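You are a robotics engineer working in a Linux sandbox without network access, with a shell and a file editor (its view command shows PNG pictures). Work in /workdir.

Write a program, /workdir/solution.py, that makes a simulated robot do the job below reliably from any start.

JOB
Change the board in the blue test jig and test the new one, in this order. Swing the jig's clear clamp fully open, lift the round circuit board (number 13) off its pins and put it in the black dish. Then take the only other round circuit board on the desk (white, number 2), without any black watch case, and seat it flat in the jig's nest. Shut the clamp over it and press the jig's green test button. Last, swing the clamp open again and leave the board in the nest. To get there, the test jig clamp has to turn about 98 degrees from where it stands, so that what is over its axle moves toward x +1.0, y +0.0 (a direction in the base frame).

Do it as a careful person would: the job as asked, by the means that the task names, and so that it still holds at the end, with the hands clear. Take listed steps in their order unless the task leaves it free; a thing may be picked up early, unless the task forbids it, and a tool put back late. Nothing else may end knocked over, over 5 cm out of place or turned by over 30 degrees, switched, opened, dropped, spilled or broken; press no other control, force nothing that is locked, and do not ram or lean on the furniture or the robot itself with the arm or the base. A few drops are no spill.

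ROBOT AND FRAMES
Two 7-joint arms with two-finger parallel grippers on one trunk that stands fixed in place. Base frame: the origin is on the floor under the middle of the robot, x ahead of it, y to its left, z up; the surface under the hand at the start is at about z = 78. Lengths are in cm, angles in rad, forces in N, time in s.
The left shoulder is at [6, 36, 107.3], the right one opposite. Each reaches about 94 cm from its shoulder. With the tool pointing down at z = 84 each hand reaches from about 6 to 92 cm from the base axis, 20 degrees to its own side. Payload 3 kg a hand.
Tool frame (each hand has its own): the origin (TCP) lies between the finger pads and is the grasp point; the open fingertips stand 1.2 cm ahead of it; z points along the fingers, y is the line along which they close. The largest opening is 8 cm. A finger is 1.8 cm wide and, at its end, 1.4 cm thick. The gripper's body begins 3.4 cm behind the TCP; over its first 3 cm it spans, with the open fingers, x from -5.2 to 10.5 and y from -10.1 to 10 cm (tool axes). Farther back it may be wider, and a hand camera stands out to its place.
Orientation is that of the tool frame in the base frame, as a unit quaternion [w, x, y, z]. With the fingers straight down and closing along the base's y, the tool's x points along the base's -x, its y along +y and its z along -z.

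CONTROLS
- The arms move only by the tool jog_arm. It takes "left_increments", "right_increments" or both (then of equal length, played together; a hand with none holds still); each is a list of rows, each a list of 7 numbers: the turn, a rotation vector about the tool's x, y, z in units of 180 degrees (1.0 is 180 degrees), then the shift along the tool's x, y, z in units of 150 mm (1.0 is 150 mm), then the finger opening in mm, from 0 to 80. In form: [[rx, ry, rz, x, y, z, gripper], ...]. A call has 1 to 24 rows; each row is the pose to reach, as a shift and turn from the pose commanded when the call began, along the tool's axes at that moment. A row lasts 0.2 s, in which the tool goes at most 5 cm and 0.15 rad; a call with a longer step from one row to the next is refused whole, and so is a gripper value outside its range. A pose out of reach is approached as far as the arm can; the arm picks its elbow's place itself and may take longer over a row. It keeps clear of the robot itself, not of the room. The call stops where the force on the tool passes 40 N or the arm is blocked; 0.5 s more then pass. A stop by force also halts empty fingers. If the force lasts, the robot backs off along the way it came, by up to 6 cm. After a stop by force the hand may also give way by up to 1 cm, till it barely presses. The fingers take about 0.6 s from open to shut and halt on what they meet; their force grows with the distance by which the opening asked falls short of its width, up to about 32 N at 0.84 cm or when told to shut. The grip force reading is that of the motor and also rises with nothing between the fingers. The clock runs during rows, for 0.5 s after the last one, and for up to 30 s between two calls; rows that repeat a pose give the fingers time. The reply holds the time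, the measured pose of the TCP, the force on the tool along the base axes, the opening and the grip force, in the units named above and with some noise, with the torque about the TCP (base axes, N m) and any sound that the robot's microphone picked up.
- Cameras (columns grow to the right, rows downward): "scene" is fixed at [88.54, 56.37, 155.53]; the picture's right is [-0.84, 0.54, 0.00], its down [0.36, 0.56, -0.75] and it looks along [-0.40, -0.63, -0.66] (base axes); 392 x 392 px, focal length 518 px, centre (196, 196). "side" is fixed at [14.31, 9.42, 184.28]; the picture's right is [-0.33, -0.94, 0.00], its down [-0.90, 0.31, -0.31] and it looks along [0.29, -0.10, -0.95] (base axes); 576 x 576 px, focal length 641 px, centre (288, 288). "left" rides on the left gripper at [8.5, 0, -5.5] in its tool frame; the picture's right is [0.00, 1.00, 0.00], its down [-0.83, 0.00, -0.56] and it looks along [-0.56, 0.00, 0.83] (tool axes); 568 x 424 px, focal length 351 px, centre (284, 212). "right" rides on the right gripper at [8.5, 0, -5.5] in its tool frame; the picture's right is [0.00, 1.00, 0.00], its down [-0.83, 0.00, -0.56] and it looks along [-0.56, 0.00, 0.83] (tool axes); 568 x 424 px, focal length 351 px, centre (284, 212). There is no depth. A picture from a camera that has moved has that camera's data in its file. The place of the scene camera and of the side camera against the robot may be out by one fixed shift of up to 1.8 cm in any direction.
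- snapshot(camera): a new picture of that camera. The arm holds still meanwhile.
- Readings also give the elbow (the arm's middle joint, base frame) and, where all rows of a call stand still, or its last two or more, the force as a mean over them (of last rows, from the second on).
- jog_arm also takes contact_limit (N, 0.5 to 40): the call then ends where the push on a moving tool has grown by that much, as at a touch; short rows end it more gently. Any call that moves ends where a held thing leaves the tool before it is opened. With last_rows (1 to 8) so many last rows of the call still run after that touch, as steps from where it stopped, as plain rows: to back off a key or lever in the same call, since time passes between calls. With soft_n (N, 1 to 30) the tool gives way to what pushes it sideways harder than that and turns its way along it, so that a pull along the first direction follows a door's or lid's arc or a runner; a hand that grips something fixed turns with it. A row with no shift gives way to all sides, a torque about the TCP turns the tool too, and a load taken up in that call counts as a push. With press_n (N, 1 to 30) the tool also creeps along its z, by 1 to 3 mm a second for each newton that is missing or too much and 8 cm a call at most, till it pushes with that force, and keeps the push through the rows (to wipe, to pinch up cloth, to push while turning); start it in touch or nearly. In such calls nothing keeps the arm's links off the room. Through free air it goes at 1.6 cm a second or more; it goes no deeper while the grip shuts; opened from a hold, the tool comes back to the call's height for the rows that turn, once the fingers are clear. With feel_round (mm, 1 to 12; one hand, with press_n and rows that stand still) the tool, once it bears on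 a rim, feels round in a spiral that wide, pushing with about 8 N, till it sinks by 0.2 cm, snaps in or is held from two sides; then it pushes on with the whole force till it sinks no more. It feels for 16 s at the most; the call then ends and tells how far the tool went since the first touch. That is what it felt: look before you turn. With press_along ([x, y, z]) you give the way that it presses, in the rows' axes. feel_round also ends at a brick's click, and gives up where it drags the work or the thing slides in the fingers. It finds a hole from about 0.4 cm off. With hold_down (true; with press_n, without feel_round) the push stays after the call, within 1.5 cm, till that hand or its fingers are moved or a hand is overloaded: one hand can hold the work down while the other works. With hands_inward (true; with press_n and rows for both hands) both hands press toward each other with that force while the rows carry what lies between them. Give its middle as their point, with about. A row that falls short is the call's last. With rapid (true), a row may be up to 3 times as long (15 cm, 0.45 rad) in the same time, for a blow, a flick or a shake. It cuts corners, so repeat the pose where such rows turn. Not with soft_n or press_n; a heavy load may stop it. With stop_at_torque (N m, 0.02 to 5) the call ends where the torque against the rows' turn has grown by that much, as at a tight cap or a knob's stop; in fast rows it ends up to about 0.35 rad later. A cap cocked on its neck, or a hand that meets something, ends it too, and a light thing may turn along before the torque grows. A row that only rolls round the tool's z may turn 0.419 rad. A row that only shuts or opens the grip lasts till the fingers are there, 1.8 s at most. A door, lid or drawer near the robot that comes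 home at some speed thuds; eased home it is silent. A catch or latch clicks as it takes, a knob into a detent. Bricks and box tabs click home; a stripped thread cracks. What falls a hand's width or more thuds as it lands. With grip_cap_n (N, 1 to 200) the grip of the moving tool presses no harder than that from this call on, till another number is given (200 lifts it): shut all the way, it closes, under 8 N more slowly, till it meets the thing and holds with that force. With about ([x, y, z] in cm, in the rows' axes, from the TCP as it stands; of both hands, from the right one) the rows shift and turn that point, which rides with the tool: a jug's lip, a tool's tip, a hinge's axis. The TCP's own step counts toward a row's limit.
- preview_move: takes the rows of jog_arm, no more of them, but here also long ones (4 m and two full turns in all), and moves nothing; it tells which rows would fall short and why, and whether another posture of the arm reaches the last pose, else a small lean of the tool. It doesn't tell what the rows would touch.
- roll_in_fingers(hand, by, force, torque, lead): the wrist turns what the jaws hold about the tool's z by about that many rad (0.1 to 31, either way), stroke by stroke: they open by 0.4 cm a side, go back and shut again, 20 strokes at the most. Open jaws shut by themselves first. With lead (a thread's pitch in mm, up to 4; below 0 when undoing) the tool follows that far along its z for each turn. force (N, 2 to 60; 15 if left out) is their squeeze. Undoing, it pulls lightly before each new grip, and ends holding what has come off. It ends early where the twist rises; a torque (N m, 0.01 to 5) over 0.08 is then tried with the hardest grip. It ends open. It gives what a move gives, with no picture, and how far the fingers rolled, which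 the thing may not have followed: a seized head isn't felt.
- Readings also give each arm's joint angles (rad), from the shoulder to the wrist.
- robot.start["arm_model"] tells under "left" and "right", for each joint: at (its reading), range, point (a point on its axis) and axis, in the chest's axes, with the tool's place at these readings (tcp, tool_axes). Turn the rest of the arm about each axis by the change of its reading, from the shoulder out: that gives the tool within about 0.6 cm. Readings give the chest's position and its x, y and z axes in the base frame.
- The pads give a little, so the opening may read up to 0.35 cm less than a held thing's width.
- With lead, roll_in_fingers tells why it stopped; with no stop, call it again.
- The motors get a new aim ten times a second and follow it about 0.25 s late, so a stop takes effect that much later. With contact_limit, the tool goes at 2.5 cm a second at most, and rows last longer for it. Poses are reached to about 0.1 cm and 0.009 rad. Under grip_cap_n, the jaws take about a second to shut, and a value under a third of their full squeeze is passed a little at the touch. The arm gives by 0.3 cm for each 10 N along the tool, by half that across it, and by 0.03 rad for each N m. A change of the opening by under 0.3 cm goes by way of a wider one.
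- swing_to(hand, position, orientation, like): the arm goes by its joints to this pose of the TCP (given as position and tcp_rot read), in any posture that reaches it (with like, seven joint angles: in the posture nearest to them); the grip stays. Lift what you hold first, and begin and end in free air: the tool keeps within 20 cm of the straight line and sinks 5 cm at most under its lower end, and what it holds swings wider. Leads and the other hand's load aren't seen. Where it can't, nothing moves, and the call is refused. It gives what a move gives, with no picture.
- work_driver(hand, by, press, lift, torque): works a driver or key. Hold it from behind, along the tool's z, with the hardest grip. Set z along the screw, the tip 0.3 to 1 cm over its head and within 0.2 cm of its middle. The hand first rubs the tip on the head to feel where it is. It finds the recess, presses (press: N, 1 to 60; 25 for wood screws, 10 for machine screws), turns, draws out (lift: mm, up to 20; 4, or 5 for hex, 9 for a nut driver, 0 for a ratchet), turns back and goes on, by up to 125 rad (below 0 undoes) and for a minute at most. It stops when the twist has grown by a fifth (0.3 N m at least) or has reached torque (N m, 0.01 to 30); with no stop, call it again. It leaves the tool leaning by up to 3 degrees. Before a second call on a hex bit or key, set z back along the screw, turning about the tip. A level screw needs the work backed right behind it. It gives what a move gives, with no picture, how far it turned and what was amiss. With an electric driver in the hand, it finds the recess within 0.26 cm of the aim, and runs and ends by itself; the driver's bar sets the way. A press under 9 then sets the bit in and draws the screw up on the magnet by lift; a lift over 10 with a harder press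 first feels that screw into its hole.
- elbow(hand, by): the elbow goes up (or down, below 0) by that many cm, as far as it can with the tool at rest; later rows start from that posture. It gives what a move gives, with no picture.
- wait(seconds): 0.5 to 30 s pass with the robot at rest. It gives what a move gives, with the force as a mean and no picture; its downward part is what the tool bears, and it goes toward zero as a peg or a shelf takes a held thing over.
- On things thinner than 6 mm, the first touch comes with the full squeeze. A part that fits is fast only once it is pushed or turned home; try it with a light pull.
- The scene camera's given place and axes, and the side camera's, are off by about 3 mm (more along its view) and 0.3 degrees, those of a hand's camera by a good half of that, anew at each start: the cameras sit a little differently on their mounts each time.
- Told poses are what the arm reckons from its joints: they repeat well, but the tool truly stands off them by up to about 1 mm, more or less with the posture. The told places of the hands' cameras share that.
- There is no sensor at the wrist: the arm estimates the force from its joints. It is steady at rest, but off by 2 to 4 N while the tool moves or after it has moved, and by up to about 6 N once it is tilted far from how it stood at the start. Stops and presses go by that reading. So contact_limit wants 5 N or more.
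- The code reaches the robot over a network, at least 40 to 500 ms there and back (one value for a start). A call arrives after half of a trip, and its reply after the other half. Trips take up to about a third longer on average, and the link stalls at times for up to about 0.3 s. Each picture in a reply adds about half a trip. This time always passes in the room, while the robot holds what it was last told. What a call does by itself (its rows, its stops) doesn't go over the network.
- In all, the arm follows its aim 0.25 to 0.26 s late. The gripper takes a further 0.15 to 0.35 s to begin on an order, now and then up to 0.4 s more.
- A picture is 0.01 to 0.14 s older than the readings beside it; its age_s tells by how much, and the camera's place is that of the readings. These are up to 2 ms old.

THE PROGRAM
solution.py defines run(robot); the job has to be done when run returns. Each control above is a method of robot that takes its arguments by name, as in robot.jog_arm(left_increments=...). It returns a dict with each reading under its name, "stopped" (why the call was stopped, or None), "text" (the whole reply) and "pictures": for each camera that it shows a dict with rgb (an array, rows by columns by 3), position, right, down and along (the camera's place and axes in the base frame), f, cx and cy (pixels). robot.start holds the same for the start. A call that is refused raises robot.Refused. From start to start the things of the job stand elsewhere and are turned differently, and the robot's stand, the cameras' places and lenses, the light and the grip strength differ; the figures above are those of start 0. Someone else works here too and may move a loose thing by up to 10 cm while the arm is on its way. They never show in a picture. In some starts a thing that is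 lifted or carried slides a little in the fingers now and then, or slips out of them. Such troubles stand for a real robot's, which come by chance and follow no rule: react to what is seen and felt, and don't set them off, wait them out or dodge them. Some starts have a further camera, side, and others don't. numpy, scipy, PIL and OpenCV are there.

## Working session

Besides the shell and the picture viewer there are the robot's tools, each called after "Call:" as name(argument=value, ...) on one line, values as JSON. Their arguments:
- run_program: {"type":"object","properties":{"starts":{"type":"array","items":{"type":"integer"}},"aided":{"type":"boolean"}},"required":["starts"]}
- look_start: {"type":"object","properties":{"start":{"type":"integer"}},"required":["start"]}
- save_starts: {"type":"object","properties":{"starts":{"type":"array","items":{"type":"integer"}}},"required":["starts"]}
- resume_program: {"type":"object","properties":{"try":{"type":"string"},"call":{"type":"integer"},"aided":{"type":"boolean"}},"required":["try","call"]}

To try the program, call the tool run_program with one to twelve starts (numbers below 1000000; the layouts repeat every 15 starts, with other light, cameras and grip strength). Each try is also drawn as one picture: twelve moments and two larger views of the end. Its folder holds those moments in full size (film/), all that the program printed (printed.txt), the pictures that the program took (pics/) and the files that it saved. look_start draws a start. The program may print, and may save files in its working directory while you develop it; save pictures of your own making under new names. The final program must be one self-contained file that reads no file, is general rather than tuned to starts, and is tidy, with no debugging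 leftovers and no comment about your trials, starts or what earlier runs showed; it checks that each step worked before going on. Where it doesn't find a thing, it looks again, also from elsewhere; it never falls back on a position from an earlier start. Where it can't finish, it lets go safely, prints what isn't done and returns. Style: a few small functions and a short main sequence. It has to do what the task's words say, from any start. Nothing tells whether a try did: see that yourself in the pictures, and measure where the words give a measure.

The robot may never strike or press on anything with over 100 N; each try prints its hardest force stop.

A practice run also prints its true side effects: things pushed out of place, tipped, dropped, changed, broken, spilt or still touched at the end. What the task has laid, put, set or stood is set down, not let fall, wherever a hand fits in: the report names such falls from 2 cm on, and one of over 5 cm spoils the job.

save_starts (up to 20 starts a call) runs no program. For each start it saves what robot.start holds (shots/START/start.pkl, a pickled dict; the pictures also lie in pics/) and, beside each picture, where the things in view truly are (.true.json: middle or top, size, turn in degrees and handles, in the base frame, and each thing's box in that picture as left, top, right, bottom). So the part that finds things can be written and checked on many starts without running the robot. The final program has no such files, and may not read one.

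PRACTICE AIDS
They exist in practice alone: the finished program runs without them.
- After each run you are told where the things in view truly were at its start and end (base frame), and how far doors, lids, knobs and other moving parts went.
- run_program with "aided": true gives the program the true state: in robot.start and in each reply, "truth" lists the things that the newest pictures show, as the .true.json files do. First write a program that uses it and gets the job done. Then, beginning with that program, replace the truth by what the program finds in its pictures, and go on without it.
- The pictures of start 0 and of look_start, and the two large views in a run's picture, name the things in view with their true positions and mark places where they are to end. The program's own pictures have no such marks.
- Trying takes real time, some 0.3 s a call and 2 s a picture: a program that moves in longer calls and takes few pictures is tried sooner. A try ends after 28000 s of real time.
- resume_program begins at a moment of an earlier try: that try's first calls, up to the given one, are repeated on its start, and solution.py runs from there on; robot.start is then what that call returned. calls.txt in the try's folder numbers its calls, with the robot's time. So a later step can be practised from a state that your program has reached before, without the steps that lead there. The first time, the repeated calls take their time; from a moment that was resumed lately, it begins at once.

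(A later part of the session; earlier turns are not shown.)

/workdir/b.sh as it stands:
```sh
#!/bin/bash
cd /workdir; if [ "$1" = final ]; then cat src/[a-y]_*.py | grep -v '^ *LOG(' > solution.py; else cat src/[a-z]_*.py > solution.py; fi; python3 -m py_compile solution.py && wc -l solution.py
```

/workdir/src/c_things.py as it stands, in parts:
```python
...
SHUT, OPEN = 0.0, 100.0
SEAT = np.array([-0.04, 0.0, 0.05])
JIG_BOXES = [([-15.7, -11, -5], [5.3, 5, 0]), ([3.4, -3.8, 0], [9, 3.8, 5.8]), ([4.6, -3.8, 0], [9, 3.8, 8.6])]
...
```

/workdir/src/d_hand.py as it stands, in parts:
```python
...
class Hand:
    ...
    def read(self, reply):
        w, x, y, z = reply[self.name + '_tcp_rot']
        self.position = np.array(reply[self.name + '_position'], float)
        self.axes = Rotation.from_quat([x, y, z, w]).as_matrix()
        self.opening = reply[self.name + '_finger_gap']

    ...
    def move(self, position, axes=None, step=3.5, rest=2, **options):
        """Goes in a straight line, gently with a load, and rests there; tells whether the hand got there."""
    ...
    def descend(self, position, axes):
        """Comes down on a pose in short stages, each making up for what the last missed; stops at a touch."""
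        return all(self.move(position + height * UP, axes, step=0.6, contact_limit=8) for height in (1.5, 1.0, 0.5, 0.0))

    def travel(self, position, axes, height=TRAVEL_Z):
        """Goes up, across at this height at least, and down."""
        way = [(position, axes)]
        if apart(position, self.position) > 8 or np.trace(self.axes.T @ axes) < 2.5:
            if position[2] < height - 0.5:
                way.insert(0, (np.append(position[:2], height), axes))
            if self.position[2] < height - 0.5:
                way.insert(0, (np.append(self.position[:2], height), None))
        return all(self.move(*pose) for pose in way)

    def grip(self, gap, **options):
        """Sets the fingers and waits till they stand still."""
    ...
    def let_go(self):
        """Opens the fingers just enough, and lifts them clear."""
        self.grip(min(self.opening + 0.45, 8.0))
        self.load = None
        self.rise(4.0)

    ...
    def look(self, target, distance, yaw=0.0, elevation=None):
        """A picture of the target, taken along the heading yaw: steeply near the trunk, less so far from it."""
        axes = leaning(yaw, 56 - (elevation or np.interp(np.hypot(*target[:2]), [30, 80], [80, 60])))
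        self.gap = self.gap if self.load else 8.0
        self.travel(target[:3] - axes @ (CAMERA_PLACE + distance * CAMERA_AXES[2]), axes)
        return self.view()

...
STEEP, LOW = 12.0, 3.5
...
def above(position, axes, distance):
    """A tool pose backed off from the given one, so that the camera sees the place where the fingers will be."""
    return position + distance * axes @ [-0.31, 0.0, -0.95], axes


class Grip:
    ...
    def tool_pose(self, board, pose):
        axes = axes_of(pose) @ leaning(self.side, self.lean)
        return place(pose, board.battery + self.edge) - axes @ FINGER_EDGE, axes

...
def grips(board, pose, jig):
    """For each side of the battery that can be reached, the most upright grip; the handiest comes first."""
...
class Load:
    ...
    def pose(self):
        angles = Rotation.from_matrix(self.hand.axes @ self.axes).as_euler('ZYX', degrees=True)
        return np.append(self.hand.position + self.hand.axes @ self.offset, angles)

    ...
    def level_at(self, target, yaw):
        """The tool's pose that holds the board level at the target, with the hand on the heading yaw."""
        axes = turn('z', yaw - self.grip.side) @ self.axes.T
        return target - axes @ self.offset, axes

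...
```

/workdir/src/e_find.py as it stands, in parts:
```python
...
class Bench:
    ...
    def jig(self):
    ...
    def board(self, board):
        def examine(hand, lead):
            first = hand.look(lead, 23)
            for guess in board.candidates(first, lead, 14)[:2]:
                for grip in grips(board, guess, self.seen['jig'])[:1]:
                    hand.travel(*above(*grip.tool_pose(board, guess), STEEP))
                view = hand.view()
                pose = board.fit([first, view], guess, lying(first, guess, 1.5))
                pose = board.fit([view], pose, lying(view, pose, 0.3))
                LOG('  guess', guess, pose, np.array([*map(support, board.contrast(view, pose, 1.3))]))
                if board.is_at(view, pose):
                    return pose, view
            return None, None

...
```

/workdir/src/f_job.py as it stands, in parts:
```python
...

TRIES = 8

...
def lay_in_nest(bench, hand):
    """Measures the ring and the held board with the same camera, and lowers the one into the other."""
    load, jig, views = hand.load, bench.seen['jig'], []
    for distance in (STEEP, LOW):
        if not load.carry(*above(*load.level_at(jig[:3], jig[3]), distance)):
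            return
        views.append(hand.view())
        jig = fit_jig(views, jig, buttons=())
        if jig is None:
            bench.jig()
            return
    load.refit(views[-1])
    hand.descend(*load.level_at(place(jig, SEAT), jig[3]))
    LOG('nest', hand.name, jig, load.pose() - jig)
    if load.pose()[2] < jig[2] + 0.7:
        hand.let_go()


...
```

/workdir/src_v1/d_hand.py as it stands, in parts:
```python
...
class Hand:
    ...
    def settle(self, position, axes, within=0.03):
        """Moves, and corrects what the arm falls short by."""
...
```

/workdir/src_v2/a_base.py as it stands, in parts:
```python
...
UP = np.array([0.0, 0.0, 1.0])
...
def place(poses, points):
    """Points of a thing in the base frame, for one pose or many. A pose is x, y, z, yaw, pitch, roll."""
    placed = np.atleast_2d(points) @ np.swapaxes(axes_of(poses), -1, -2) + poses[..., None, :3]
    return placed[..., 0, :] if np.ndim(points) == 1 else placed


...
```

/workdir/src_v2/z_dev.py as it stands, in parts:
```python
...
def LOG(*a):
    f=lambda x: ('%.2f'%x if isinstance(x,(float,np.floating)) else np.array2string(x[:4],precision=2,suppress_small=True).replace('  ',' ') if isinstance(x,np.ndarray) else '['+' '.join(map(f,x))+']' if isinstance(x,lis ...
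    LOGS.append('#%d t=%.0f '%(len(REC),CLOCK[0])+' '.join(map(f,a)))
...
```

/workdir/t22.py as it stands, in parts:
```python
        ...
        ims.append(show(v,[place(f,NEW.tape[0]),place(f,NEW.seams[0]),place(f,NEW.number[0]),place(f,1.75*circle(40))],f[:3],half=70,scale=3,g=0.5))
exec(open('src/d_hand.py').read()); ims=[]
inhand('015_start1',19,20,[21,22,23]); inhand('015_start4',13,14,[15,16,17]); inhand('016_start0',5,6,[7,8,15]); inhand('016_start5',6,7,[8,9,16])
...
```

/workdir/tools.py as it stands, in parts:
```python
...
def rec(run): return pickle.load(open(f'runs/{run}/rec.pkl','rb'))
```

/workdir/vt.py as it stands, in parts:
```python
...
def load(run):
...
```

View /workdir/o.png

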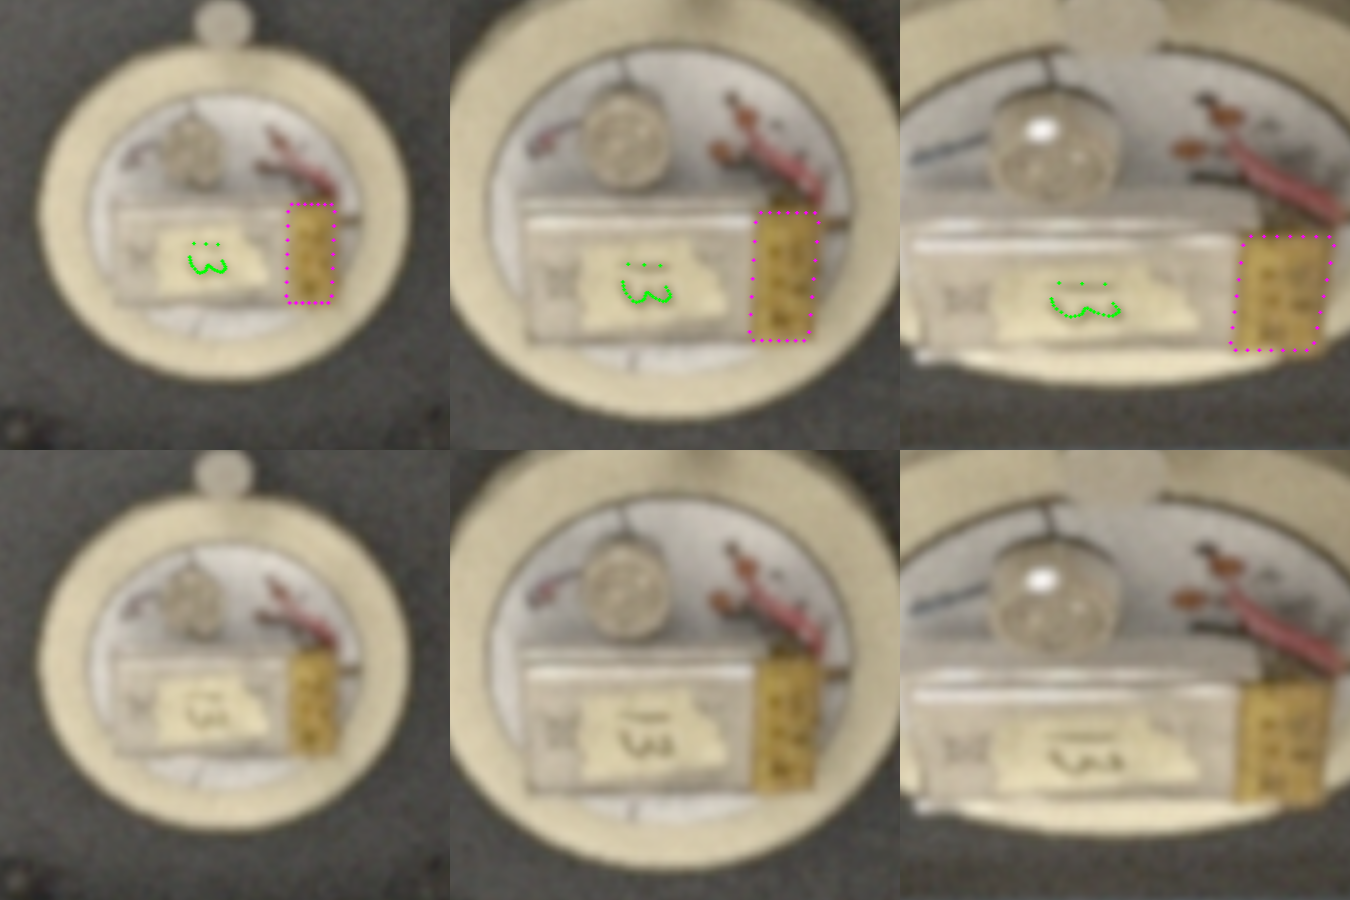

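```bash
cd /workdir && cp -r src src_v3 && python3 - <<'E'
import re
def sub(f,a,b):
    s=open(f).read(); assert s.count(a)==1,(f,a,s.count(a)); open(f,'w').write(s.replace(a,b))
sub('src/d_hand.py','''    def travel(self''','''    def settle(self):
        """Presses down lightly and feels round till what the hand holds sinks home."""
        self.move(self.position, press_n=5, feel_round=2, press_along=(-UP @ self.axes).tolist())

    def travel(self''')
sub('src/f_job.py','''    hand.descend(*load.level_at(place(jig, SEAT), jig[3]))
    LOG('nest', hand.name, jig, load.pose() - jig)
    if load.pose()[2] < jig[2] + 0.7:
        hand.let_go()
''','''    hand.descend(*load.level_at(place(jig, SEAT) + 0.4 * UP, jig[3]))
    LOG('over nest', hand.name, jig, load.pose() - jig)
    if load.pose()[2] < jig[2] + 1.0:
        hand.settle()
        LOG('nest', load.pose() - jig)
        hand.let_go()
''')
sub('src/f_job.py','TRIES = 8','TRIES = 12')
sub('src/c_things.py','SEAT = np.array([-0.04, 0.0, 0.05])','SEAT = np.array([-0.06, 0.0, 0.05])')
sub('src/e_find.py','''                for grip in grips(board, guess, self.seen['jig'])[:1]:
                    hand.travel(*above(*grip.tool_pose(board, guess), STEEP))
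                view = hand.view()
''','''                ways = grips(board, guess, self.seen['jig'])
                over = ways and hand.travel(*above(*ways[0].tool_pose(board, guess), STEEP))
                view = hand.view() if over else hand.look(guess, 18.5)
''')
E
./b.sh
```

```text
889 solution.py
```

Call:
run_program(starts=[8,9,10,11], aided=true)

```text
start 8: the program ran to its end; ended at 256 s after 135 calls; force stops 0; side effects: none; picture: runs/025_start8/film.png
truly, at the start (base frame, cm): test jig clamp middle [66.7, 11.5, 83.7], turned to 0.0 degrees (shut 0.0, open 100.0); circuit board middle [66.7, 11.5, 82.5], turned -90.0 degrees; parts dish middle [35.8, -7.3, 79.2], turned 108.0 degrees; circuit board middle [74.6, -20.7, 79.5], turned -90.0 degrees; test jig nest top [66.7, 11.5, 82.0], turned -90.0 degrees; test jig test button middle [58.4, 8.5, 82.1], slid to -0.0 (shut 0.0, open 0.2); charger power switch middle [53.7, 39.9, 81.7], slid to 0.0 (shut 0.0, open 1.2); charger middle [56.5, 31.5, 79.7], turned -90.0 degrees; twin-tip probe middle [68.0, 34.9, 78.6], turned -90.0 degrees; test jig flash button middle [58.4, 12.9, 82.1], slid to -0.0 (shut 0.0, open 0.2); wristwatch middle [67.1, -20.2, 80.2], turned -90.0 degrees; first part of the stud strap middle [68.2, -16.7, 79.6], turned to -0.3 degrees (shut -40.0, open 40.0); first part of the holed strap middle [69.4, -22.8, 79.6], turned to 0.3 degrees (shut -40.0, open 40.0); probe lead middle [73.4, 38.5, 78.7]; test jig power switch middle [54.5, 7.9, 82.7], slid to 1.2 (shut 0.0, open 1.2); multimeter dial middle [73.1, 48.5, 82.1], turned to 0.0 degrees (shut 0.0, open 120.0)
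truly, at the end (base frame, cm): test jig clamp middle [70.9, 11.8, 87.1], turned to 100.0 degrees (shut 0.0, open 100.0); circuit board middle [36.0, -7.2, 78.8], turned -90.0 degrees; parts dish middle [35.8, -7.3, 79.2], turned 108.0 degrees; circuit board middle [66.5, 11.7, 82.5], turned -33.0 degrees; test jig nest top [66.5, 11.7, 82.0], turned -89.0 degrees; test jig test button middle [58.3, 8.5, 82.1], slid to -0.0 (shut 0.0, open 0.2); charger middle [56.5, 31.5, 79.7], turned -90.0 degrees; build list middle [56.0, -30.7, 78.0], its own corners [[51.8, -19.5, 78.0], [48.9, -40.3, 78.0], [60.3, -41.9, 78.0], [63.2, -21.1, 78.0]], 100% lying open; top gift box lid middle [73.2, -49.5, 94.5], turned to -0.0 degrees (shut 0.0, open 150.0); top gift box middle [73.4, -49.6, 91.8], turned -96.0 degrees; middle gift box lid middle [73.6, -49.1, 89.0], turned to -0.0 degrees (shut 0.0, open 150.0); twin-tip probe middle [68.0, 34.9, 78.6], turned -90.0 degrees; test jig flash button middle [58.2, 12.9, 82.1], slid to -0.0 (shut 0.0, open 0.2); wristwatch middle [67.1, -20.2, 80.2], turned -90.0 degrees; middle gift box middle [73.8, -49.1, 86.3], turned -94.0 degrees; bottom gift box lid middle [73.1, -48.9, 83.4], turned to -0.0 degrees (shut 0.0, open 150.0)
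truly, parts that move: test jig clamp turns from 0 (shut) to 100 (open) degrees: 0 at the start, 0 to 100 on the way, 100 at the end; test jig test button slides from 0 (shut) to 2 (open) mm: -0 at the start, -0 to 2 on the way, -0 at the end; charger power switch slides from 0 (shut) to 12 (open) mm: 0 at the start, 0 to 0 on the way, 0 at the end; test jig flash button slides from 0 (shut) to 2 (open) mm: -0 at the start, -0 to -0 on the way, -0 at the end; first part of the stud strap turns from -40 (shut) to 40 (open) degrees: -0.3 at the start, -0.3 to -0.3 on the way, -0.3 at the end; first part of the holed strap turns from -40 (shut) to 40 (open) degrees: 0.3 at the start, 0.3 to 0.3 on the way, 0.3 at the end; test jig power switch slides from 0 (shut) to 12 (open) mm: 12 at the start, 12 to 12 on the way, 12 at the end; multimeter dial turns from 0 (shut) to 120 (open) degrees: 0 at the start, 0 to 0 on the way, 0 at the end

start 9: the program ran to its end; ended at 295 s after 170 calls; force stops 0; side effects: none; picture: runs/025_start9/film.png
truly, at the start (base frame, cm): test jig clamp middle [71.7, 16.5, 83.7], turned to 0.0 degrees (shut 0.0, open 100.0); circuit board middle [71.7, 16.5, 82.5], turned -90.0 degrees; parts dish middle [34.0, 7.3, 79.2], turned -147.0 degrees; circuit board middle [79.6, -15.7, 79.5], turned -90.0 degrees; test jig nest top [71.7, 16.5, 82.0], turned -90.0 degrees; test jig test button middle [63.4, 13.5, 82.1], slid to -0.0 (shut 0.0, open 0.2); build list middle [61.0, -25.7, 78.0], its own corners [[56.8, -14.5, 78.0], [53.9, -35.3, 78.0], [65.3, -36.9, 78.0], [68.2, -16.1, 78.0]], 100% lying open; test jig power switch middle [59.5, 12.9, 82.7], slid to 1.2 (shut 0.0, open 1.2); test jig flash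 button middle [63.4, 17.9, 82.1], slid to -0.0 (shut 0.0, open 0.2); wristwatch middle [72.1, -15.2, 80.2], turned -90.0 degrees; charger middle [61.5, 36.5, 79.7], turned -90.0 degrees; charger power switch middle [58.7, 44.9, 81.7], slid to 0.0 (shut 0.0, open 1.2); first part of the stud strap middle [73.2, -11.6, 79.6], turned to -0.3 degrees (shut -40.0, open 40.0); first part of the holed strap middle [74.4, -17.7, 79.6], turned to 0.3 degrees (shut -40.0, open 40.0); test jig erase button middle [63.4, 9.1, 82.1], slid to -0.0 (shut 0.0, open 0.2); second part of the stud strap middle [75.2, -10.5, 79.1], turned to -0.1 degrees (shut -40.0, open 40.0)
truly, at the end (base frame, cm): test jig clamp middle [76.1, 16.5, 87.1], turned to 100.0 degrees (shut 0.0, open 100.0); circuit board middle [34.1, 7.3, 78.8], turned -90.0 degrees; parts dish middle [34.0, 7.3, 79.2], turned -147.0 degrees; circuit board middle [71.7, 16.5, 82.5], turned -41.0 degrees; test jig nest top [71.7, 16.5, 82.0], turned -90.0 degrees; test jig test button middle [63.4, 13.5, 82.1], slid to -0.0 (shut 0.0, open 0.2); charger power switch middle [58.7, 44.9, 81.7], slid to 0.0 (shut 0.0, open 1.2); charger middle [61.5, 36.5, 79.7], turned -90.0 degrees; build list middle [61.0, -25.7, 78.0], its own corners [[56.8, -14.5, 78.0], [53.9, -35.3, 78.0], [65.3, -36.9, 78.0], [68.2, -16.1, 78.0]], 100% lying open; top gift box lid middle [78.2, -44.5, 94.5], turned to -0.0 degrees (shut 0.0, open 150.0); test jig flash button middle [63.4, 17.9, 82.1], slid to -0.0 (shut 0.0, open 0.2); test jig power switch middle [59.5, 12.9, 82.7], slid to 1.2 (shut 0.0, open 1.2); top gift box middle [78.5, -44.6, 91.8], turned -96.0 degrees; middle gift box lid middle [78.6, -44.1, 89.0], turned to -0.0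 degrees (shut 0.0, open 150.0); twin-tip probe middle [73.0, 39.9, 78.6], turned -90.0 degrees; antistatic brush middle [61.9, -57.5, 78.6], turned 0.0 degrees
truly, parts that move: test jig clamp turns from 0 (shut) to 100 (open) degrees: 0 at the start, 0 to 100 on the way, 100 at the end; test jig test button slides from 0 (shut) to 2 (open) mm: -0 at the start, -0 to -0 on the way, -0 at the end; test jig power switch slides from 0 (shut) to 12 (open) mm: 12 at the start, 12 to 12 on the way, 12 at the end; test jig flash button slides from 0 (shut) to 2 (open) mm: -0 at the start, -0 to -0 on the way, -0 at the end; charger power switch slides from 0 (shut) to 12 (open) mm: 0 at the start, 0 to 0 on the way, 0 at the end; first part of the stud strap turns from -40 (shut) to 40 (open) degrees: -0.3 at the start, -0.3 to -0.3 on the way, -0.3 at the end; first part of the holed strap turns from -40 (shut) to 40 (open) degrees: 0.3 at the start, 0.3 to 0.7 on the way, 0.7 at the end; test jig erase button slides from 0 (shut) to 2 (open) mm: -0 at the start, -0 to -0 on the way, -0 at the end
Stopped: 12 tries to swing the clamp failed. Not done: shut the clamp; press the test button; open the clamp again

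start 10: the program ran to its end; ended at 108 s after 70 calls; force stops 0; side effects: none; picture: runs/025_start10/film.png
truly, at the start (base frame, cm): test jig clamp middle [66.7, 16.5, 83.7], turned to 0.0 degrees (shut 0.0, open 100.0); circuit board middle [66.7, 16.5, 82.5], turned -90.0 degrees; parts dish middle [35.0, 28.1, 79.2], turned 123.0 degrees; circuit board middle [74.6, -15.7, 79.5], turned -90.0 degrees; test jig nest top [66.7, 16.5, 82.0], turned -90.0 degrees; test jig test button middle [58.4, 13.5, 82.1], slid to -0.0 (shut 0.0, open 0.2); charger power switch middle [53.7, 44.9, 81.7], slid to 0.0 (shut 0.0, open 1.2); test jig power switch middle [54.5, 12.9, 82.7], slid to 1.2 (shut 0.0, open 1.2); test jig erase button middle [58.4, 9.1, 82.1], slid to -0.0 (shut 0.0, open 0.2); charger middle [56.5, 36.5, 79.7], turned -90.0 degrees; twin-tip probe middle [68.0, 39.9, 78.6], turned -90.0 degrees; multimeter dial middle [73.1, 53.5, 82.1], turned to 0.0 degrees (shut 0.0, open 120.0); test jig flash button middle [58.4, 17.9, 82.1], slid to -0.0 (shut 0.0, open 0.2); test jig middle [61.5, 13.5, 80.9], turned -90.0 degrees; probe lead middle [73.4, 43.5, 78.7]; wristwatch middle [67.1, -15.2, 80.2], turned -90.0 degrees
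truly, at the end (base frame, cm): test jig clamp middle [71.1, 16.5, 87.1], turned to 100.0 degrees (shut 0.0, open 100.0); circuit board middle [34.7, 28.1, 78.8], turned -95.0 degrees; parts dish middle [35.0, 28.1, 79.2], turned 123.0 degrees; circuit board middle [74.6, -15.7, 79.5], turned -90.0 degrees; test jig nest top [66.7, 16.5, 82.0], turned -90.0 degrees; test jig test button middle [58.4, 13.5, 82.1], slid to -0.0 (shut 0.0, open 0.2); charger middle [56.5, 36.5, 79.7], turned -90.0 degrees; test jig power switch middle [54.5, 12.9, 82.7], slid to 1.2 (shut 0.0, open 1.2); charger power switch middle [53.7, 44.9, 81.7], slid to 0.0 (shut 0.0, open 1.2); test jig flash button middle [58.4, 17.9, 82.1], slid to -0.0 (shut 0.0, open 0.2); top gift box lid middle [73.2, -44.5, 94.5], turned to -0.0 degrees (shut 0.0, open 150.0); test jig erase button middle [58.4, 9.1, 82.1], slid to -0.0 (shut 0.0, open 0.2); test jig middle [61.5, 13.5, 80.9], turned -90.0 degrees; top gift box middle [73.5, -44.6, 91.8], turned -96.0 degrees; build list middle [56.0, -25.7, 78.0], its own corners [[51.8, -14.5, 78.0], [48.9, -35.3, 78.0], [60.3, -36.9, 78.0], [63.2, -16.1, 78.0]], 100% lying open; middle gift box lid middle [73.6, -44.1, 89.0], turned to -0.0 degrees (shut 0.0, open 150.0)
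truly, parts that move: test jig clamp turns from 0 (shut) to 100 (open) degrees: 0 at the start, 0 to 100 on the way, 100 at the end; test jig test button slides from 0 (shut) to 2 (open) mm: -0 at the start, -0 to -0 on the way, -0 at the end; charger power switch slides from 0 (shut) to 12 (open) mm: 0 at the start, 0 to 0 on the way, 0 at the end; test jig power switch slides from 0 (shut) to 12 (open) mm: 12 at the start, 12 to 12 on the way, 12 at the end; test jig erase button slides from 0 (shut) to 2 (open) mm: -0 at the start, -0 to -0 on the way, -0 at the end; multimeter dial turns from 0 (shut) to 120 (open) degrees: 0 at the start, 0 to 0 on the way, 0 at the end; test jig flash button slides from 0 (shut) to 2 (open) mm: -0 at the start, -0 to -0 on the way, -0 at the end; bottom gift box lid turns from 0 (shut) to 150 (open) degrees: -0 at the start, -0 to -0 on the way, -0 at the end
Stopped: 12 tries to lay the old board down failed. Not done: put the old board in the dish; seat the new board; shut the clamp; press the test button; open the clamp again

start 11: the program ran to its end; ended at 344 s after 149 calls; force stops 0; side effects: none; picture: runs/025_start11/film.png
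truly, at the start (base frame, cm): test jig clamp middle [66.7, 16.5, 83.7], turned to 0.0 degrees (shut 0.0, open 100.0); circuit board middle [66.7, 16.5, 82.5], turned -90.0 degrees; parts dish middle [36.8, -5.6, 79.2], turned -107.0 degrees; circuit board middle [74.6, -15.7, 79.5], turned -90.0 degrees; test jig nest top [66.7, 16.5, 82.0], turned -90.0 degrees; test jig test button middle [58.4, 13.5, 82.1], slid to -0.0 (shut 0.0, open 0.2); charger power switch middle [53.7, 44.9, 81.7], slid to 0.0 (shut 0.0, open 1.2); lamp head middle [87.3, -31.3, 115.4], turned to -0.0 degrees (shut 0.0, open 80.0); charger middle [56.5, 36.5, 79.7], turned -90.0 degrees; wristwatch middle [67.1, -15.2, 80.2], turned -90.0 degrees; first part of the holed strap middle [69.4, -17.8, 79.6], turned to 0.3 degrees (shut -40.0, open 40.0); first part of the stud strap middle [68.2, -11.7, 79.6], turned to -0.3 degrees (shut -40.0, open 40.0); second part of the holed strap middle [71.4, -16.8, 79.2], turned to 0.4 degrees (shut -40.0, open 40.0); second part of the stud strap middle [70.2, -10.5, 79.1], turned to -0.1 degrees (shut -40.0, open 40.0); third part of the holed strap middle [72.6, -14.7, 79.0], turned to 0.1 degrees (shut -40.0, open 40.0); twin-tip probe middle [68.0, 39.9, 78.6], turned -90.0 degrees
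truly, at the end (base frame, cm): test jig clamp middle [71.1, 16.5, 87.1], turned to 99.9 degrees (shut 0.0, open 100.0); circuit board middle [64.1, 14.6, 82.9], turned -93.0 degrees; parts dish middle [36.8, -5.6, 79.2], turned -107.0 degrees; circuit board middle [74.6, -15.7, 79.5], turned -90.0 degrees; test jig nest top [66.8, 16.5, 82.0], turned -90.0 degrees; test jig test button middle [58.5, 13.5, 82.1], slid to -0.0 (shut 0.0, open 0.2); charger power switch middle [53.7, 44.9, 81.7], slid to 0.0 (shut 0.0, open 1.2); charger middle [56.5, 36.5, 79.7], turned -90.0 degrees; top gift box lid middle [73.2, -44.5, 94.5], turned to -0.0 degrees (shut 0.0, open 150.0); top gift box middle [73.4, -44.6, 91.8], turned -96.0 degrees; build list middle [56.0, -25.7, 78.0], its own corners [[51.8, -14.5, 78.0], [48.9, -35.3, 78.0], [60.3, -36.9, 78.0], [63.2, -16.1, 78.0]], 100% lying open; middle gift box lid middle [73.6, -44.1, 89.0], turned to -0.0 degrees (shut 0.0, open 150.0); test jig flash button middle [58.5, 17.9, 82.1], slid to -0.0 (shut 0.0, open 0.2); test jig power switch middle [54.6, 13.0, 82.7], slid to 1.2 (shut 0.0, open 1.2); middle gift box middle [73.8, -44.1, 86.3], turned -94.0 degrees; twin-tip probe middle [68.0, 39.9, 78.6], turned -90.0 degrees
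truly, parts that move: test jig clamp turns from 0 (shut) to 100 (open) degrees: 0 at the start, 0 to 100 on the way, 99.9 at the end; test jig test button slides from 0 (shut) to 2 (open) mm: -0 at the start, -0 to -0 on the way, -0 at the end; charger power switch slides from 0 (shut) to 12 (open) mm: 0 at the start, 0 to 0 on the way, 0 at the end; lamp head turns from 0 (shut) to 80 (open) degrees: -0 at the start, -0 to -0 on the way, -0 at the end; first part of the holed strap turns from -40 (shut) to 40 (open) degrees: 0.3 at the start, 0.3 to 0.3 on the way, 0.3 at the end; first part of the stud strap turns from -40 (shut) to 40 (open) degrees: -0.3 at the start, -0.3 to -0.3 on the way, -0.3 at the end; second part of the holed strap turns from -40 (shut) to 40 (open) degrees: 0.4 at the start, 0.4 to 0.4 on the way, 0.4 at the end; second part of the stud strap turns from -40 (shut) to 40 (open) degrees: -0.1 at the start, -0.1 to -0.1 on the way, -0.1 at the end
Stopped: 12 tries to put the old board in the dish failed. Not done: put the old board in the dish; seat the new board; shut the clamp; press the test button; open the clamp again
```

```bash
cd /workdir && for s in 9 10 11; do echo == $s; grep -vE "find jig|refit" runs/025_start$s/log.txt | cut -c1-170 | awk '!seen[substr($0,index($0,$3))]++' | head -48; done
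```

```text
== 9
#3 t=8 clamp -1.00 READY
#4 t=37 clamp 100.50 LID OPEN
#7 t=45 find dish [ 34.2  7.  80. -180. ] [ 34.03  7.35  80.  -180. ]
#9 t=54   guess [71.88 16.58 82.14 89.57] [71.81 16.59 82.29 88.91] [0.67 0.61 0.57 0.65]
#9 t=54 find old board [71.72 16.58 82.28 -0.12] [71.81 16.59 82.29 88.91]
#10 t=57 pick -90 21 [71.73 16.59 82.44 89.79] [-1.04 -1.62] [0.38 0.21 0.58 0.6 ]
#10 t=68 grip True True 2.81 [-0.02 0.03 0.02]
#10 t=77   STOP stopped in row 24 (left hand): the held thing left the tool; the commanded pose is now the
#11 t=83 find dish [ 34.03  7.35  80.  -180. ] [ 34.1   7.41  80.  -180. ]
#13 t=90   guess [41.53 10.2 78.75 98.35] [41.54 10.21 78.42 97.52] [0.51 0.65 0.54 1.14]
#13 t=90 find old board [38.58 8.54 85.57 90.42] [41.54 10.21 78.42 97.52]
#14 t=93 pick -90 21 [41.58 10.23 78.35 97.06] [ 0.21 -1.6 ] [0.36 0.31 0.52 0.82]
#14 t=104 grip True True 2.81 [-0.  0.05 0.02]
#15 t=112 dish [ 34.17  7.36  80.  -180. ]
#16 t=126 find dish [ 34.1   7.41  80.  -180. ] [ 34.12  7.43  80.  -180. ]
#18 t=134   guess [34.14 7.35 79.34 89.38] [34.11 7.36 78.91 89.79] [0.64 0.51 0.5 1.13]
#18 t=134 find old board [34.18 7.35 83.87 89.83] [34.11 7.36 78.91 89.79]
#22 t=158   guess [ 79.63 -15.73 79.52 130.69] [ 79.57 -15.66 79.66 130.4 ] [0.64 0.75 0.79 0.97]
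#22 t=158 find new board [ 78.68 -15.57 81.61 131.28] [ 79.57 -15.66 79.66 130.4 ]
#23 t=160 pick 180 21 [ 79.68 -15.74 79.44 130.59] [-0.15 0.25] [0.47 0.56 0.76 0.59]
#23 t=171 grip True True 1.42 [-0.06 0.  0.05]
#25 t=192 over nest right [71.84 16.48 82.34 -0.12] [ -0.07  0.   0.39 -179.7 ]
#25 t=199   STOP stopped in row 3 (right hand): it sank and bears again, or is held from two sides; the com
#25 t=199 nest [ -0.09  0.11  0.08 -179.74]
#26 t=212 check LID OPEN [([71.7, 16.5, 82.5], -41.0, 0)] [  0.01  0.01  0.1 -179.86]
#27 t=216    left hand out of reach, approached as far as the arm can: row 3 (row 3: joint 1 at its end (1 is at the shoulder); short
#27 t=217    left hand out of reach, approached as far as the arm can: row 1 (row 1: joint 1 at its end (1 is at the shoulder); short
#27 t=218    left hand out of reach, approached as far as the arm can: row 2 (row 2: joint 1 at its end (1 is at the shoulder); short
#29 t=227 clamp 100.00 LID OPEN
#31 t=241 clamp 101.00 LID OPEN
#35 t=268 clamp 101.50 LID OPEN
== 10
#3 t=8 clamp -0.50 READY
#4 t=34 clamp 99.00 LID OPEN
#6 t=40    left hand out of reach, approached as far as the arm can: row 11 (row 11: the arm is stretched; short by 0.6 cm and 0.0 
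#7 t=40 find dish [ 93.4  34.2  80. -180. ] None
#8 t=45 find dish [ 35.8  28.6  80. -180. ] [ 35.07  28.18  80.  -180. ]
#10 t=54   guess [66.81 16.47 82.31 89.97] [66.75 16.44 82.43 90.01] [0.57 0.52 0.37 0.53]
#10 t=54 find old board [66.72 16.47 82.4  0.02] [66.75 16.44 82.43 90.01]
#11 t=56 pick -90 21 [66.72 16.44 82.47 90.7 ] [-1.96 0.11] [0.42 0.22 0.25 0.46]
#11 t=66 grip True True 2.82 [0.02 0.04 0.05]
#12 t=76 dish [ 35.18  28.09  80.  -180. ]
#12 t=78    left hand out of reach, approached as far as the arm can: row 3 (row 3: joint 7 at its end (1 is at the shoulder); short
#12 t=80    left hand out of reach, approached as far as the arm can: row 1 (row 1: the arm would meet the robot's body; short by 1.
#12 t=107    left hand out of reach, approached as far as the arm can: row 1 (row 1: the arm would meet the robot's body; short by 0.
#12 t=108    left hand out of reach, approached as far as the arm can: row 1 (row 1: the arm would meet the robot's body; short by 3.
== 11
#3 t=10 clamp -0.50 READY
#4 t=40 clamp 98.50 LID OPEN
#7 t=49 find dish [ 37.4  -5.8  80. -180. ] [ 36.92  -5.61  80.  -180. ]
#9 t=62   guess [66.82 16.42 82.29 89.13] [66.79 16.44 82.34 88.81] [0.59 0.48 0.37 0.51]
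#9 t=62 find old board [66.75 16.4 82.41 -0.45] [66.79 16.44 82.34 88.81]
#10 t=65 pick -90 21 [66.66 16.43 82.52 88.98] [-0.12 1.12] [0.42 0.28 0.22 0.52]
#10 t=77 grip True True 2.82 [ 0.02 -0.01 -0.05]
#10 t=84   STOP stopped in row 8 (left hand): the held thing left the tool; the commanded pose is now the 
#11 t=94 find dish [ 36.92  -5.61  80.  -180. ] [ 36.95  -5.62  80.  -180. ]
#13 t=106   guess [64.09 14.49 82.7 77.28] [64.54 14.38 82.09 75.94] [0.44 0.24 0.32 0.42]
#13 t=106 find old board [59.31 11.07 85.85 89.66] [64.54 14.38 82.09 75.94]
#14 t=113 find dish [ 36.95  -5.62  80.  -180. ] [ 36.97  -5.64  80.  -180. ]
#16 t=126   guess [64.3 14.46 82.29 78.75] [64.57 14.38 82.14 72.17] [0.47 0.19 0.31 0.38]
#16 t=126 find old board [64.54 14.38 82.09 75.94] [64.57 14.38 82.14 72.17]
#17 t=134 find dish [ 36.97  -5.64  80.  -180. ] [ 36.95  -5.62  80.  -180. ]
#19 t=147   guess [64.29 14.46 82.34 77.6 ] [64.61 14.34 82.03 73.23] [0.45 0.18 0.32 0.4 ]
#19 t=147 find old board [64.57 14.38 82.14 72.17] [64.61 14.34 82.03 73.23]
#20 t=154 find dish [ 36.95  -5.62  80.  -180. ] [ 36.99  -5.61  80.  -180. ]
#22 t=167   guess [64.33 14.49 82.15 78.09] [64.24 14.48 82.49 77.46] [0.51 0.31 0.34 0.53]
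#22 t=167 find old board [64.61 14.34 82.03 73.23] [64.24 14.48 82.49 77.46]
#23 t=170 pick -90 21 [64.09 14.55 82.8 84.92] [-18.6  2.63] [0.35 0.01 0.28 0.54]
#24 t=180 find dish [ 36.99  -5.61  80.  -180. ] [ 36.99  -5.59  80.  -180. ]
#26 t=192   guess [64.36 14.46 82.14 78.06] [64.27 14.48 82.51 77.75] [0.5 0.27 0.34 0.52]
#26 t=192 find old board [64.24 14.48 82.49 77.46] [64.27 14.48 82.51 77.75]
#27 t=196 pick -90 21 [64.13 14.54 82.78 84.06] [-17.46  2.92] [0.34 0.  0.28 0.51]
#28 t=205 find dish [ 36.99  -5.59  80.  -180. ] [ 37.   -5.61  80.  -180. ]
#30 t=218   guess [64.33 14.47 82.29 77.53] [64.92 14.33 81.59 71.5 ] [0.45 0.26 0.3 0.42]
#30 t=218 find old board [64.27 14.48 82.51 77.75] [64.92 14.33 81.59 71.5 ]
#31 t=226 find dish [ 37.   -5.61  80.  -180. ] [ 36.96  -5.6  80.  -180. ]
#33 t=239   guess [64.27 14.43 82.38 78.21] [64.69 14.34 81.89 74.37] [0.45 0.23 0.31 0.43]
#33 t=239 find old board [64.92 14.33 81.59 71.5 ] [64.69 14.34 81.89 74.37]
#34 t=247 find dish [ 36.96  -5.6  80.  -180. ] [ 36.96  -5.62  80.  -180. ]
#36 t=259   guess [64.35 14.48 82.24 77.82] [64.27 14.49 82.37 77.19] [0.5 0.28 0.33 0.52]
#36 t=259 find old board [64.69 14.34 81.89 74.37] [64.27 14.49 82.37 77.19]
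#37 t=262 pick -90 21 [64.04 14.55 82.84 85.18] [-18.93  2.75] [0.33 0.  0.27 0.52]
#38 t=272 find dish [ 36.96  -5.62  80.  -180. ] [ 36.96  -5.62  80.  -180. ]
#40 t=284   guess [64.36 14.47 82.14 77.52] [64.27 14.46 82.39 77.49] [0.52 0.29 0.34 0.52]
#40 t=284 find old board [64.27 14.49 82.37 77.19] [64.27 14.46 82.39 77.49]
#41 t=287 pick -90 21 [64.19 14.53 82.55 82.77] [-17.75  4. ] [0.29 0.06 0.11 0.43]
#42 t=297 find dish [ 36.96  -5.62  80.  -180. ] [ 36.98  -5.6  80.  -180. ]
#44 t=309   guess [64.35 14.46 82.17 77.95] [64.28 14.47 82.45 77.7 ] [0.51 0.34 0.33 0.52]
#44 t=309 find old board [64.27 14.46 82.39 77.49] [64.28 14.47 82.45 77.7 ]
#45 t=312 pick -90 21 [64.11 14.52 82.81 84.04] [-16.66  2.37] [0.32 0.02 0.22 0.41]
#46 t=322 find dish [ 36.98  -5.6  80.  -180. ] [ 37.01  -5.61  80.  -180. ]
#48 t=334   guess [64.4 14.43 82.1 78.75] [64.29 14.46 82.38 77.52] [0.52 0.3 0.34 0.53]
#48 t=334 find old board [64.28 14.47 82.45 77.7 ] [64.29 14.46 82.38 77.52]
#49 t=337 pick -90 21 [64.08 14.52 82.79 84.23] [-17.32  2.87] [0.33 0.  0.29 0.47]
```

```bash
cd /workdir && cat > t2.py <<'E'
from vt import *
import sys
d=pickle.load(open('runs/025_start9/rec.pkl','rb'))
m=d['start']['arm_model']
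for h in m:
    print(h, m[h].keys() if hasattr(m[h],'keys') else '')
    print(m[h])
for run,h in (('025_start9','left'),('025_start10','left')):
    R=load(run)
    for i,r in enumerate(R[:32]):
        L=r['last']; print(run,i,r['cam'],r['tag'][:30],np.array(L[h+'_position']),np.array(L[h+'_joint angles']),np.array(L[h+'_elbow']))
E
python3 t2.py | cut -c1-1200; grep -n "out of reach" runs/025_start9/log.txt | head -3;  cat runs/025_start9/calls.txt | sed -n 100,125p | cut -c1-160
```

```text
left dict_keys(['at', 'range', 'point', 'axis', 'slides', 'tcp', 'tool_axes'])
{'at': [0.08517, -0.37943, 0.13195, 2.43369, 0.05411, 1.08699, 0.18134], 'range': [[-2.86234, 2.86234], [-1.72788, 1.72788], [-2.86234, 2.86234], [0.10472, 3.03687], [-2.86234, 2.86234], [-0.57596, 3.12414], [-3.64774, 2.07694]], 'point': [[6.0, 36.0, 0.0], [6.0, 36.0, 0.0], [-5.66, 37.0, 29.35], [1.82, 35.27, 32.38], [38.91, 27.98, 21.73], [38.91, 27.98, 21.73], [47.54, 26.39, 11.01]], 'axis': [[0.0, 0.0, -1.0], [0.0851, 0.9964, 0.0], [0.369, -0.0315, -0.9289], [0.2061, 0.9773, 0.0487], [-0.8696, 0.1601, 0.467], [0.1815, 0.9834, 0.0008], [0.0019, -0.0012, 1.0]], 'slides': [False, False, False, False, False, False, False], 'tcp': [47.53, 26.4, 1.01], 'tool_axes': [[-1.0, 0.0011, 0.0019], [0.0011, 1.0, 0.0012], [-0.0019, 0.0012, -1.0]]}
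right dict_keys(['at', 'range', 'point', 'axis', 'slides', 'tcp', 'tool_axes'])
{'at': [0.318, -0.17453, 0.09652, 2.34886, 0.02059, 0.96639, 0.40177], 'range': [[-2.86234, 2.86234], [-1.72788, 1.72788], [-2.86234, 2.86234], [0.10472, 3.03687], [-2.86234, 2.86234], [-0.57596, 3.12414], [-3.64774, 2.07694]], 'point': [[6.0, -36.0, 0.0], [6.0, -36.0, 0.0], [0.79, -37.72, 31.12], [8.22, -34.43, 32.55], [41.56, -20.1, 17.51], [41.56, -20.1, 17.51], [49.66, -16.66, 6.81]], 'axis': [[0.0, 0.0, 1.0], [-0.3127, 0.9499, 0.0], [-0.1649, -0.0543, 0.9848], [-0.4013, 0.9158, -0.0167], [0.7574, 0.3216, -0.5682], [-0.3906, 0.9206, 0.0002], [0.0, 0.0003, -1.0]], 'slides': [False, False, False, False, False, False, False], 'tcp': [49.66, -16.65, -3.19], 'tool_axes': [[-1.0, 0.0005, 0.0], [0.0005, 1.0, 0.0003], [0.0, 0.0003, -1.0]]}
025_start9 0 side leads<find<jig<swing_clamp<ope [ 47.96  35.99 106.  ] [ 0.   -0.37  0.    2.49 -0.    1.02  0.  ] [  2.08  35.99 139.72]
025_start9 1 scene leads<find<jig<swing_clamp<ope [ 47.96  35.99 106.  ] [ 0.   -0.37  0.    2.49 -0.    1.02  0.  ] [  2.08  35.99 139.72]
025_start9 2 left examine<find<jig [68.6  14.43 95.46] [ 0.2   0.51  0.15  1.65 -0.05  1.07  0.37] [ 27.79  30.41 130.9 ]
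025_start9 3 left examine<find<jig [68.51 15.09 95.37] [ 0.18  0.51  0.16  1.66 -0.06  1.07  0.35] [ 27.8   30.59 131.01]
025_start9 4 side leads<find<dish<move_old_board [ 48.03  36.03 105.85] [-0.01 -0.37  0.01  2.49  0.01  1.02 -0.01] [  2.3   35.89 139.71]
025_start9 5 scene leads<find<dish<move_old_board [ 48.03  36.03 105.85] [-0.01 -0.37  0.01  2.49  0.01  1.02 -0.01] [  2.3   35.89 139.71]
025_start9 6 left examine<find<dish [34.72  6.92 97.13] [ 0.3  -0.12  0.39  2.44  0.31  1.14  0.51] [  8.82  31.8  139.61]
025_start9 7 left examine<find<board [68.82 16.67 96.09] [ 0.14  0.51  0.18  1.63 -0.06  1.12  0.33] [ 28.01  31.4  131.  ]
025_start9 8 left examine<find<board [71.12 16.58 92.07] [ 0.15  0.62  0.17  1.55 -0.07  1.09  0.33] [ 30.59  31.   128.19]
025_start9 9 left pick_board<transfer<move_old_b [71.77 16.56 87.42] [ 0.28  0.56  0.    1.94 -0.31  0.3   0.54] [ 28.8   29.5  129.71]
025_start9 10 left examine<find<dish [34.37  7.27 97.14] [ 1.33 -0.15 -0.63  2.46  0.18  1.11  0.61] [ 11.21  35.41 139.5 ]
025_start9 11 left examine<find<board [39.1   8.6  99.83] [ 1.28 -0.12 -0.66  2.35  0.14  1.18  0.56] [ 11.59  34.9  139.51]
025_start9 12 left examine<find<board<move_old_bo [41.08 10.1  92.29] [ 1.04 -0.13 -0.42  2.7  -0.84  0.41  1.52] [ 10.61  34.69 139.59]
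025_start9 13 left pick_board<transfer<move_old_b [41.43 10.21 83.51] [ 1.    0.19 -0.44  2.62 -1.18  0.17  1.86] [ 16.21  26.72 136.91]
025_start9 14 left lay_in_dish<transfer<move_old_ [33.88  7.38 87.12] [ 1.46 -0.04 -0.73  2.77 -1.11  0.3   1.79] [ 11.99  31.91 139.09]
025_start9 15 left examine<find<dish [34.41  7.4  97.16] [ 2.02 -0.49 -1.3   2.46 -0.21  1.11  0.94] [ 18.79  44.3  136.19]
025_start9 16 left examine<find<board [35.14  7.34 98.08] [ 2.02 -0.48 -1.3   2.43 -0.21  1.15  0.93] [ 18.7   44.09 136.29]
025_start9 17 left examine<find<board<move_old_bo [33.58  7.36 92.87] [ 1.55 -0.33 -0.78  2.79 -1.05  0.56  1.66] [ 11.69  40.59 139.1 ]
025_start9 18 side leads<find<board<seat_new_boar [ 48.01  36.09 105.88] [ 1.25 -0.88 -1.08  2.44 -0.78  1.31  0.62] [  5.89  59.09 130.41]
025_start9 19 scene leads<find<board<seat_new_boar [ 48.01  36.09 105.88] [ 1.25 -0.88 -1.08  2.44 -0.78  1.31  0.62] [  5.89  59.09 130.41]
025_start9 20 right examine<find<board [ 48.    36.09 105.87] [ 1.25 -0.88 -1.08  2.44 -0.78  1.31  0.62] [  5.89  59.09 130.41]
025_start9 21 right examine<find<board<seat_new_bo [ 48.01  36.07 105.87] [ 1.25 -0.88 -1.08  2.44 -0.78  1.31  0.62] [  5.89  59.09 130.41]
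025_start9 22 right pick_board<transfer<seat_new_b [ 47.98  36.07 105.89] [ 1.25 -0.88 -1.07  2.44 -0.78  1.31  0.62] [  5.89  59.09 130.41]
025_start9 23 right lay_in_nest<transfer<seat_new_ [ 47.97  36.07 105.89] [ 1.25 -0.88 -1.07  2.44 -0.78  1.31  0.62] [  5.91  59.01 130.39]
025_start9 24 right lay_in_nest<transfer<seat_new_ [ 47.97  36.08 105.89] [ 1.25 -0.88 -1.07  2.44 -0.78  1.31  0.62] [  5.89  58.99 130.49]
025_start9 25 left examine<find<jig [68.37 15.07 95.21] [ 2.6  -0.87 -2.01  1.62 -0.77  1.27  0.75] [ 32.51  43.1  125.11]
025_start9 26 left examine<find<jig [68.57 15.1  95.4 ] [ 2.6  -0.87 -2.01  1.62 -0.77  1.26  0.75] [ 32.48  43.21 124.99]
025_start9 27 left examine<find<jig [68.53 15.13 95.4 ] [ 2.49 -1.38 -1.54  1.57 -1.3   1.65  0.93] [ 35.69  48.09 113.69]
025_start9 28 left examine<find<jig [68.52 15.08 95.3 ] [ 2.5  -1.36 -1.56  1.57 -1.29  1.64  0.93] [ 35.6   47.87 114.11]
025_start9 29 left examine<find<jig [68.63 15.14 95.3 ] [ 2.5  -1.39 -1.53  1.56 -1.32  1.67  0.93] [ 35.8   47.99 113.3 ]
025_start9 30 left examine<find<jig [68.59 15.01 95.29] [ 2.5  -1.35 -1.56  1.56 -1.28  1.64  0.93] [ 35.59  47.9  114.19]
025_start9 31 left examine<find<jig [68.5  14.97 95.32] [ 2.5  -1.39 -1.53  1.57 -1.32  1.67  0.94] [ 35.8   47.89 113.39]
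025_start10 0 side leads<find<jig<swing_clamp<ope [ 48.05  35.97 106.03] [-0.03 -0.37  0.03  2.49  0.01  1.02 -0.01] [  2.2   35.7  139.69]
025_start10 1 scene leads<find<jig<swing_clamp<ope [ 48.05  35.97 106.03] [-0.03 -0.37  0.03  2.49  0.01  1.02 -0.01] [  2.2   35.7  139.69]
025_start10 2 left examine<find<jig [62.9  14.87 95.56] [ 0.16  0.35  0.21  1.9  -0.04  0.98  0.4 ] [ 23.89  31.5  134.27]
025_start10 3 left examine<find<jig [63.44 15.1  95.34] [ 0.14  0.37  0.22  1.88 -0.06  0.99  0.38] [ 24.4   31.61 133.89]
025_start10 4 side leads<find<dish<move_old_board [ 48.09  35.96 106.1 ] [-0.05 -0.37  0.05  2.48  0.02  1.03 -0.02] [  2.3   35.41 139.69]
025_start10 5 scene leads<find<dish<move_old_board [ 48.09  35.96 106.1 ] [-0.05 -0.37  0.05  2.48  0.02  1.03 -0.02] [  2.3   35.41 139.69]
025_start10 6 left examine<find<dish [84.55 34.39 97.59] [ 0.01  1.12  0.04  0.53 -0.04  1.55  0.03] [ 38.   35.4 113.7]
025_start10 7 left examine<find<dish [34.78 28.56 97.04] [ 0.09 -0.46  0.13  2.77  0.13  1.13  0.13] [ -0.61  35.49 139.31]
025_start10 8 left examine<find<board [64.36 16.33 96.43] [ 0.15  0.39  0.18  1.79 -0.03  1.1   0.33] [ 25.19  31.61 133.4 ]
025_start10 9 left examine<find<board<move_old_bo [66.28 16.49 95.88] [ 0.24  0.27  0.07  2.14 -0.33  0.4   0.59] [ 21.79  31.49 135.51]
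025_start10 10 left pick_board<transfer<move_old_b [66.61 16.43 87.5 ] [ 0.29  0.45 -0.01  2.12 -0.43  0.24  0.69] [ 26.18  29.9  132.21]
025_start10 11 left lay_in_dish<transfer<move_old_ [34.95 28.26 87.15] [ 0.36 -0.24 -0.42  3.01 -1.69  0.07  1.59] [  7.11  39.2  139.8 ]
32:#27 t=216    left hand out of reach, approached as far as the arm can: row 3 (row 3: joint 1 at its end (1 is at the shoulder); short
33:#27 t=217    left hand out of reach, approached as far as the arm can: row 1 (row 1: joint 1 at its end (1 is at the shoulder); short
34:#27 t=218    left hand out of reach, approached as far as the arm can: row 2 (row 2: joint 1 at its end (1 is at the shoulder); short
100 189.0 s jog_arm
101 190.5 s jog_arm
102 191.8 s jog_arm
103 198.7 s jog_arm
104 200.8 s jog_arm
105 202.9 s jog_arm
106 204.6 s jog_arm
107 209.2 s jog_arm
108 212.1 s jog_arm
109 212.3 s snapshot
110 214.0 s jog_arm
111 214.3 s snapshot
112 216.2 s jog_arm
113 217.2 s jog_arm
114 218.3 s jog_arm
115 220.0 s jog_arm
116 220.3 s snapshot
117 222.7 s jog_arm
118 224.4 s jog_arm
119 225.5 s jog_arm
120 227.2 s jog_arm
121 227.5 s snapshot
122 229.7 s jog_arm
123 230.7 s jog_arm
124 231.8 s jog_arm
125 233.5 s jog_arm
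```

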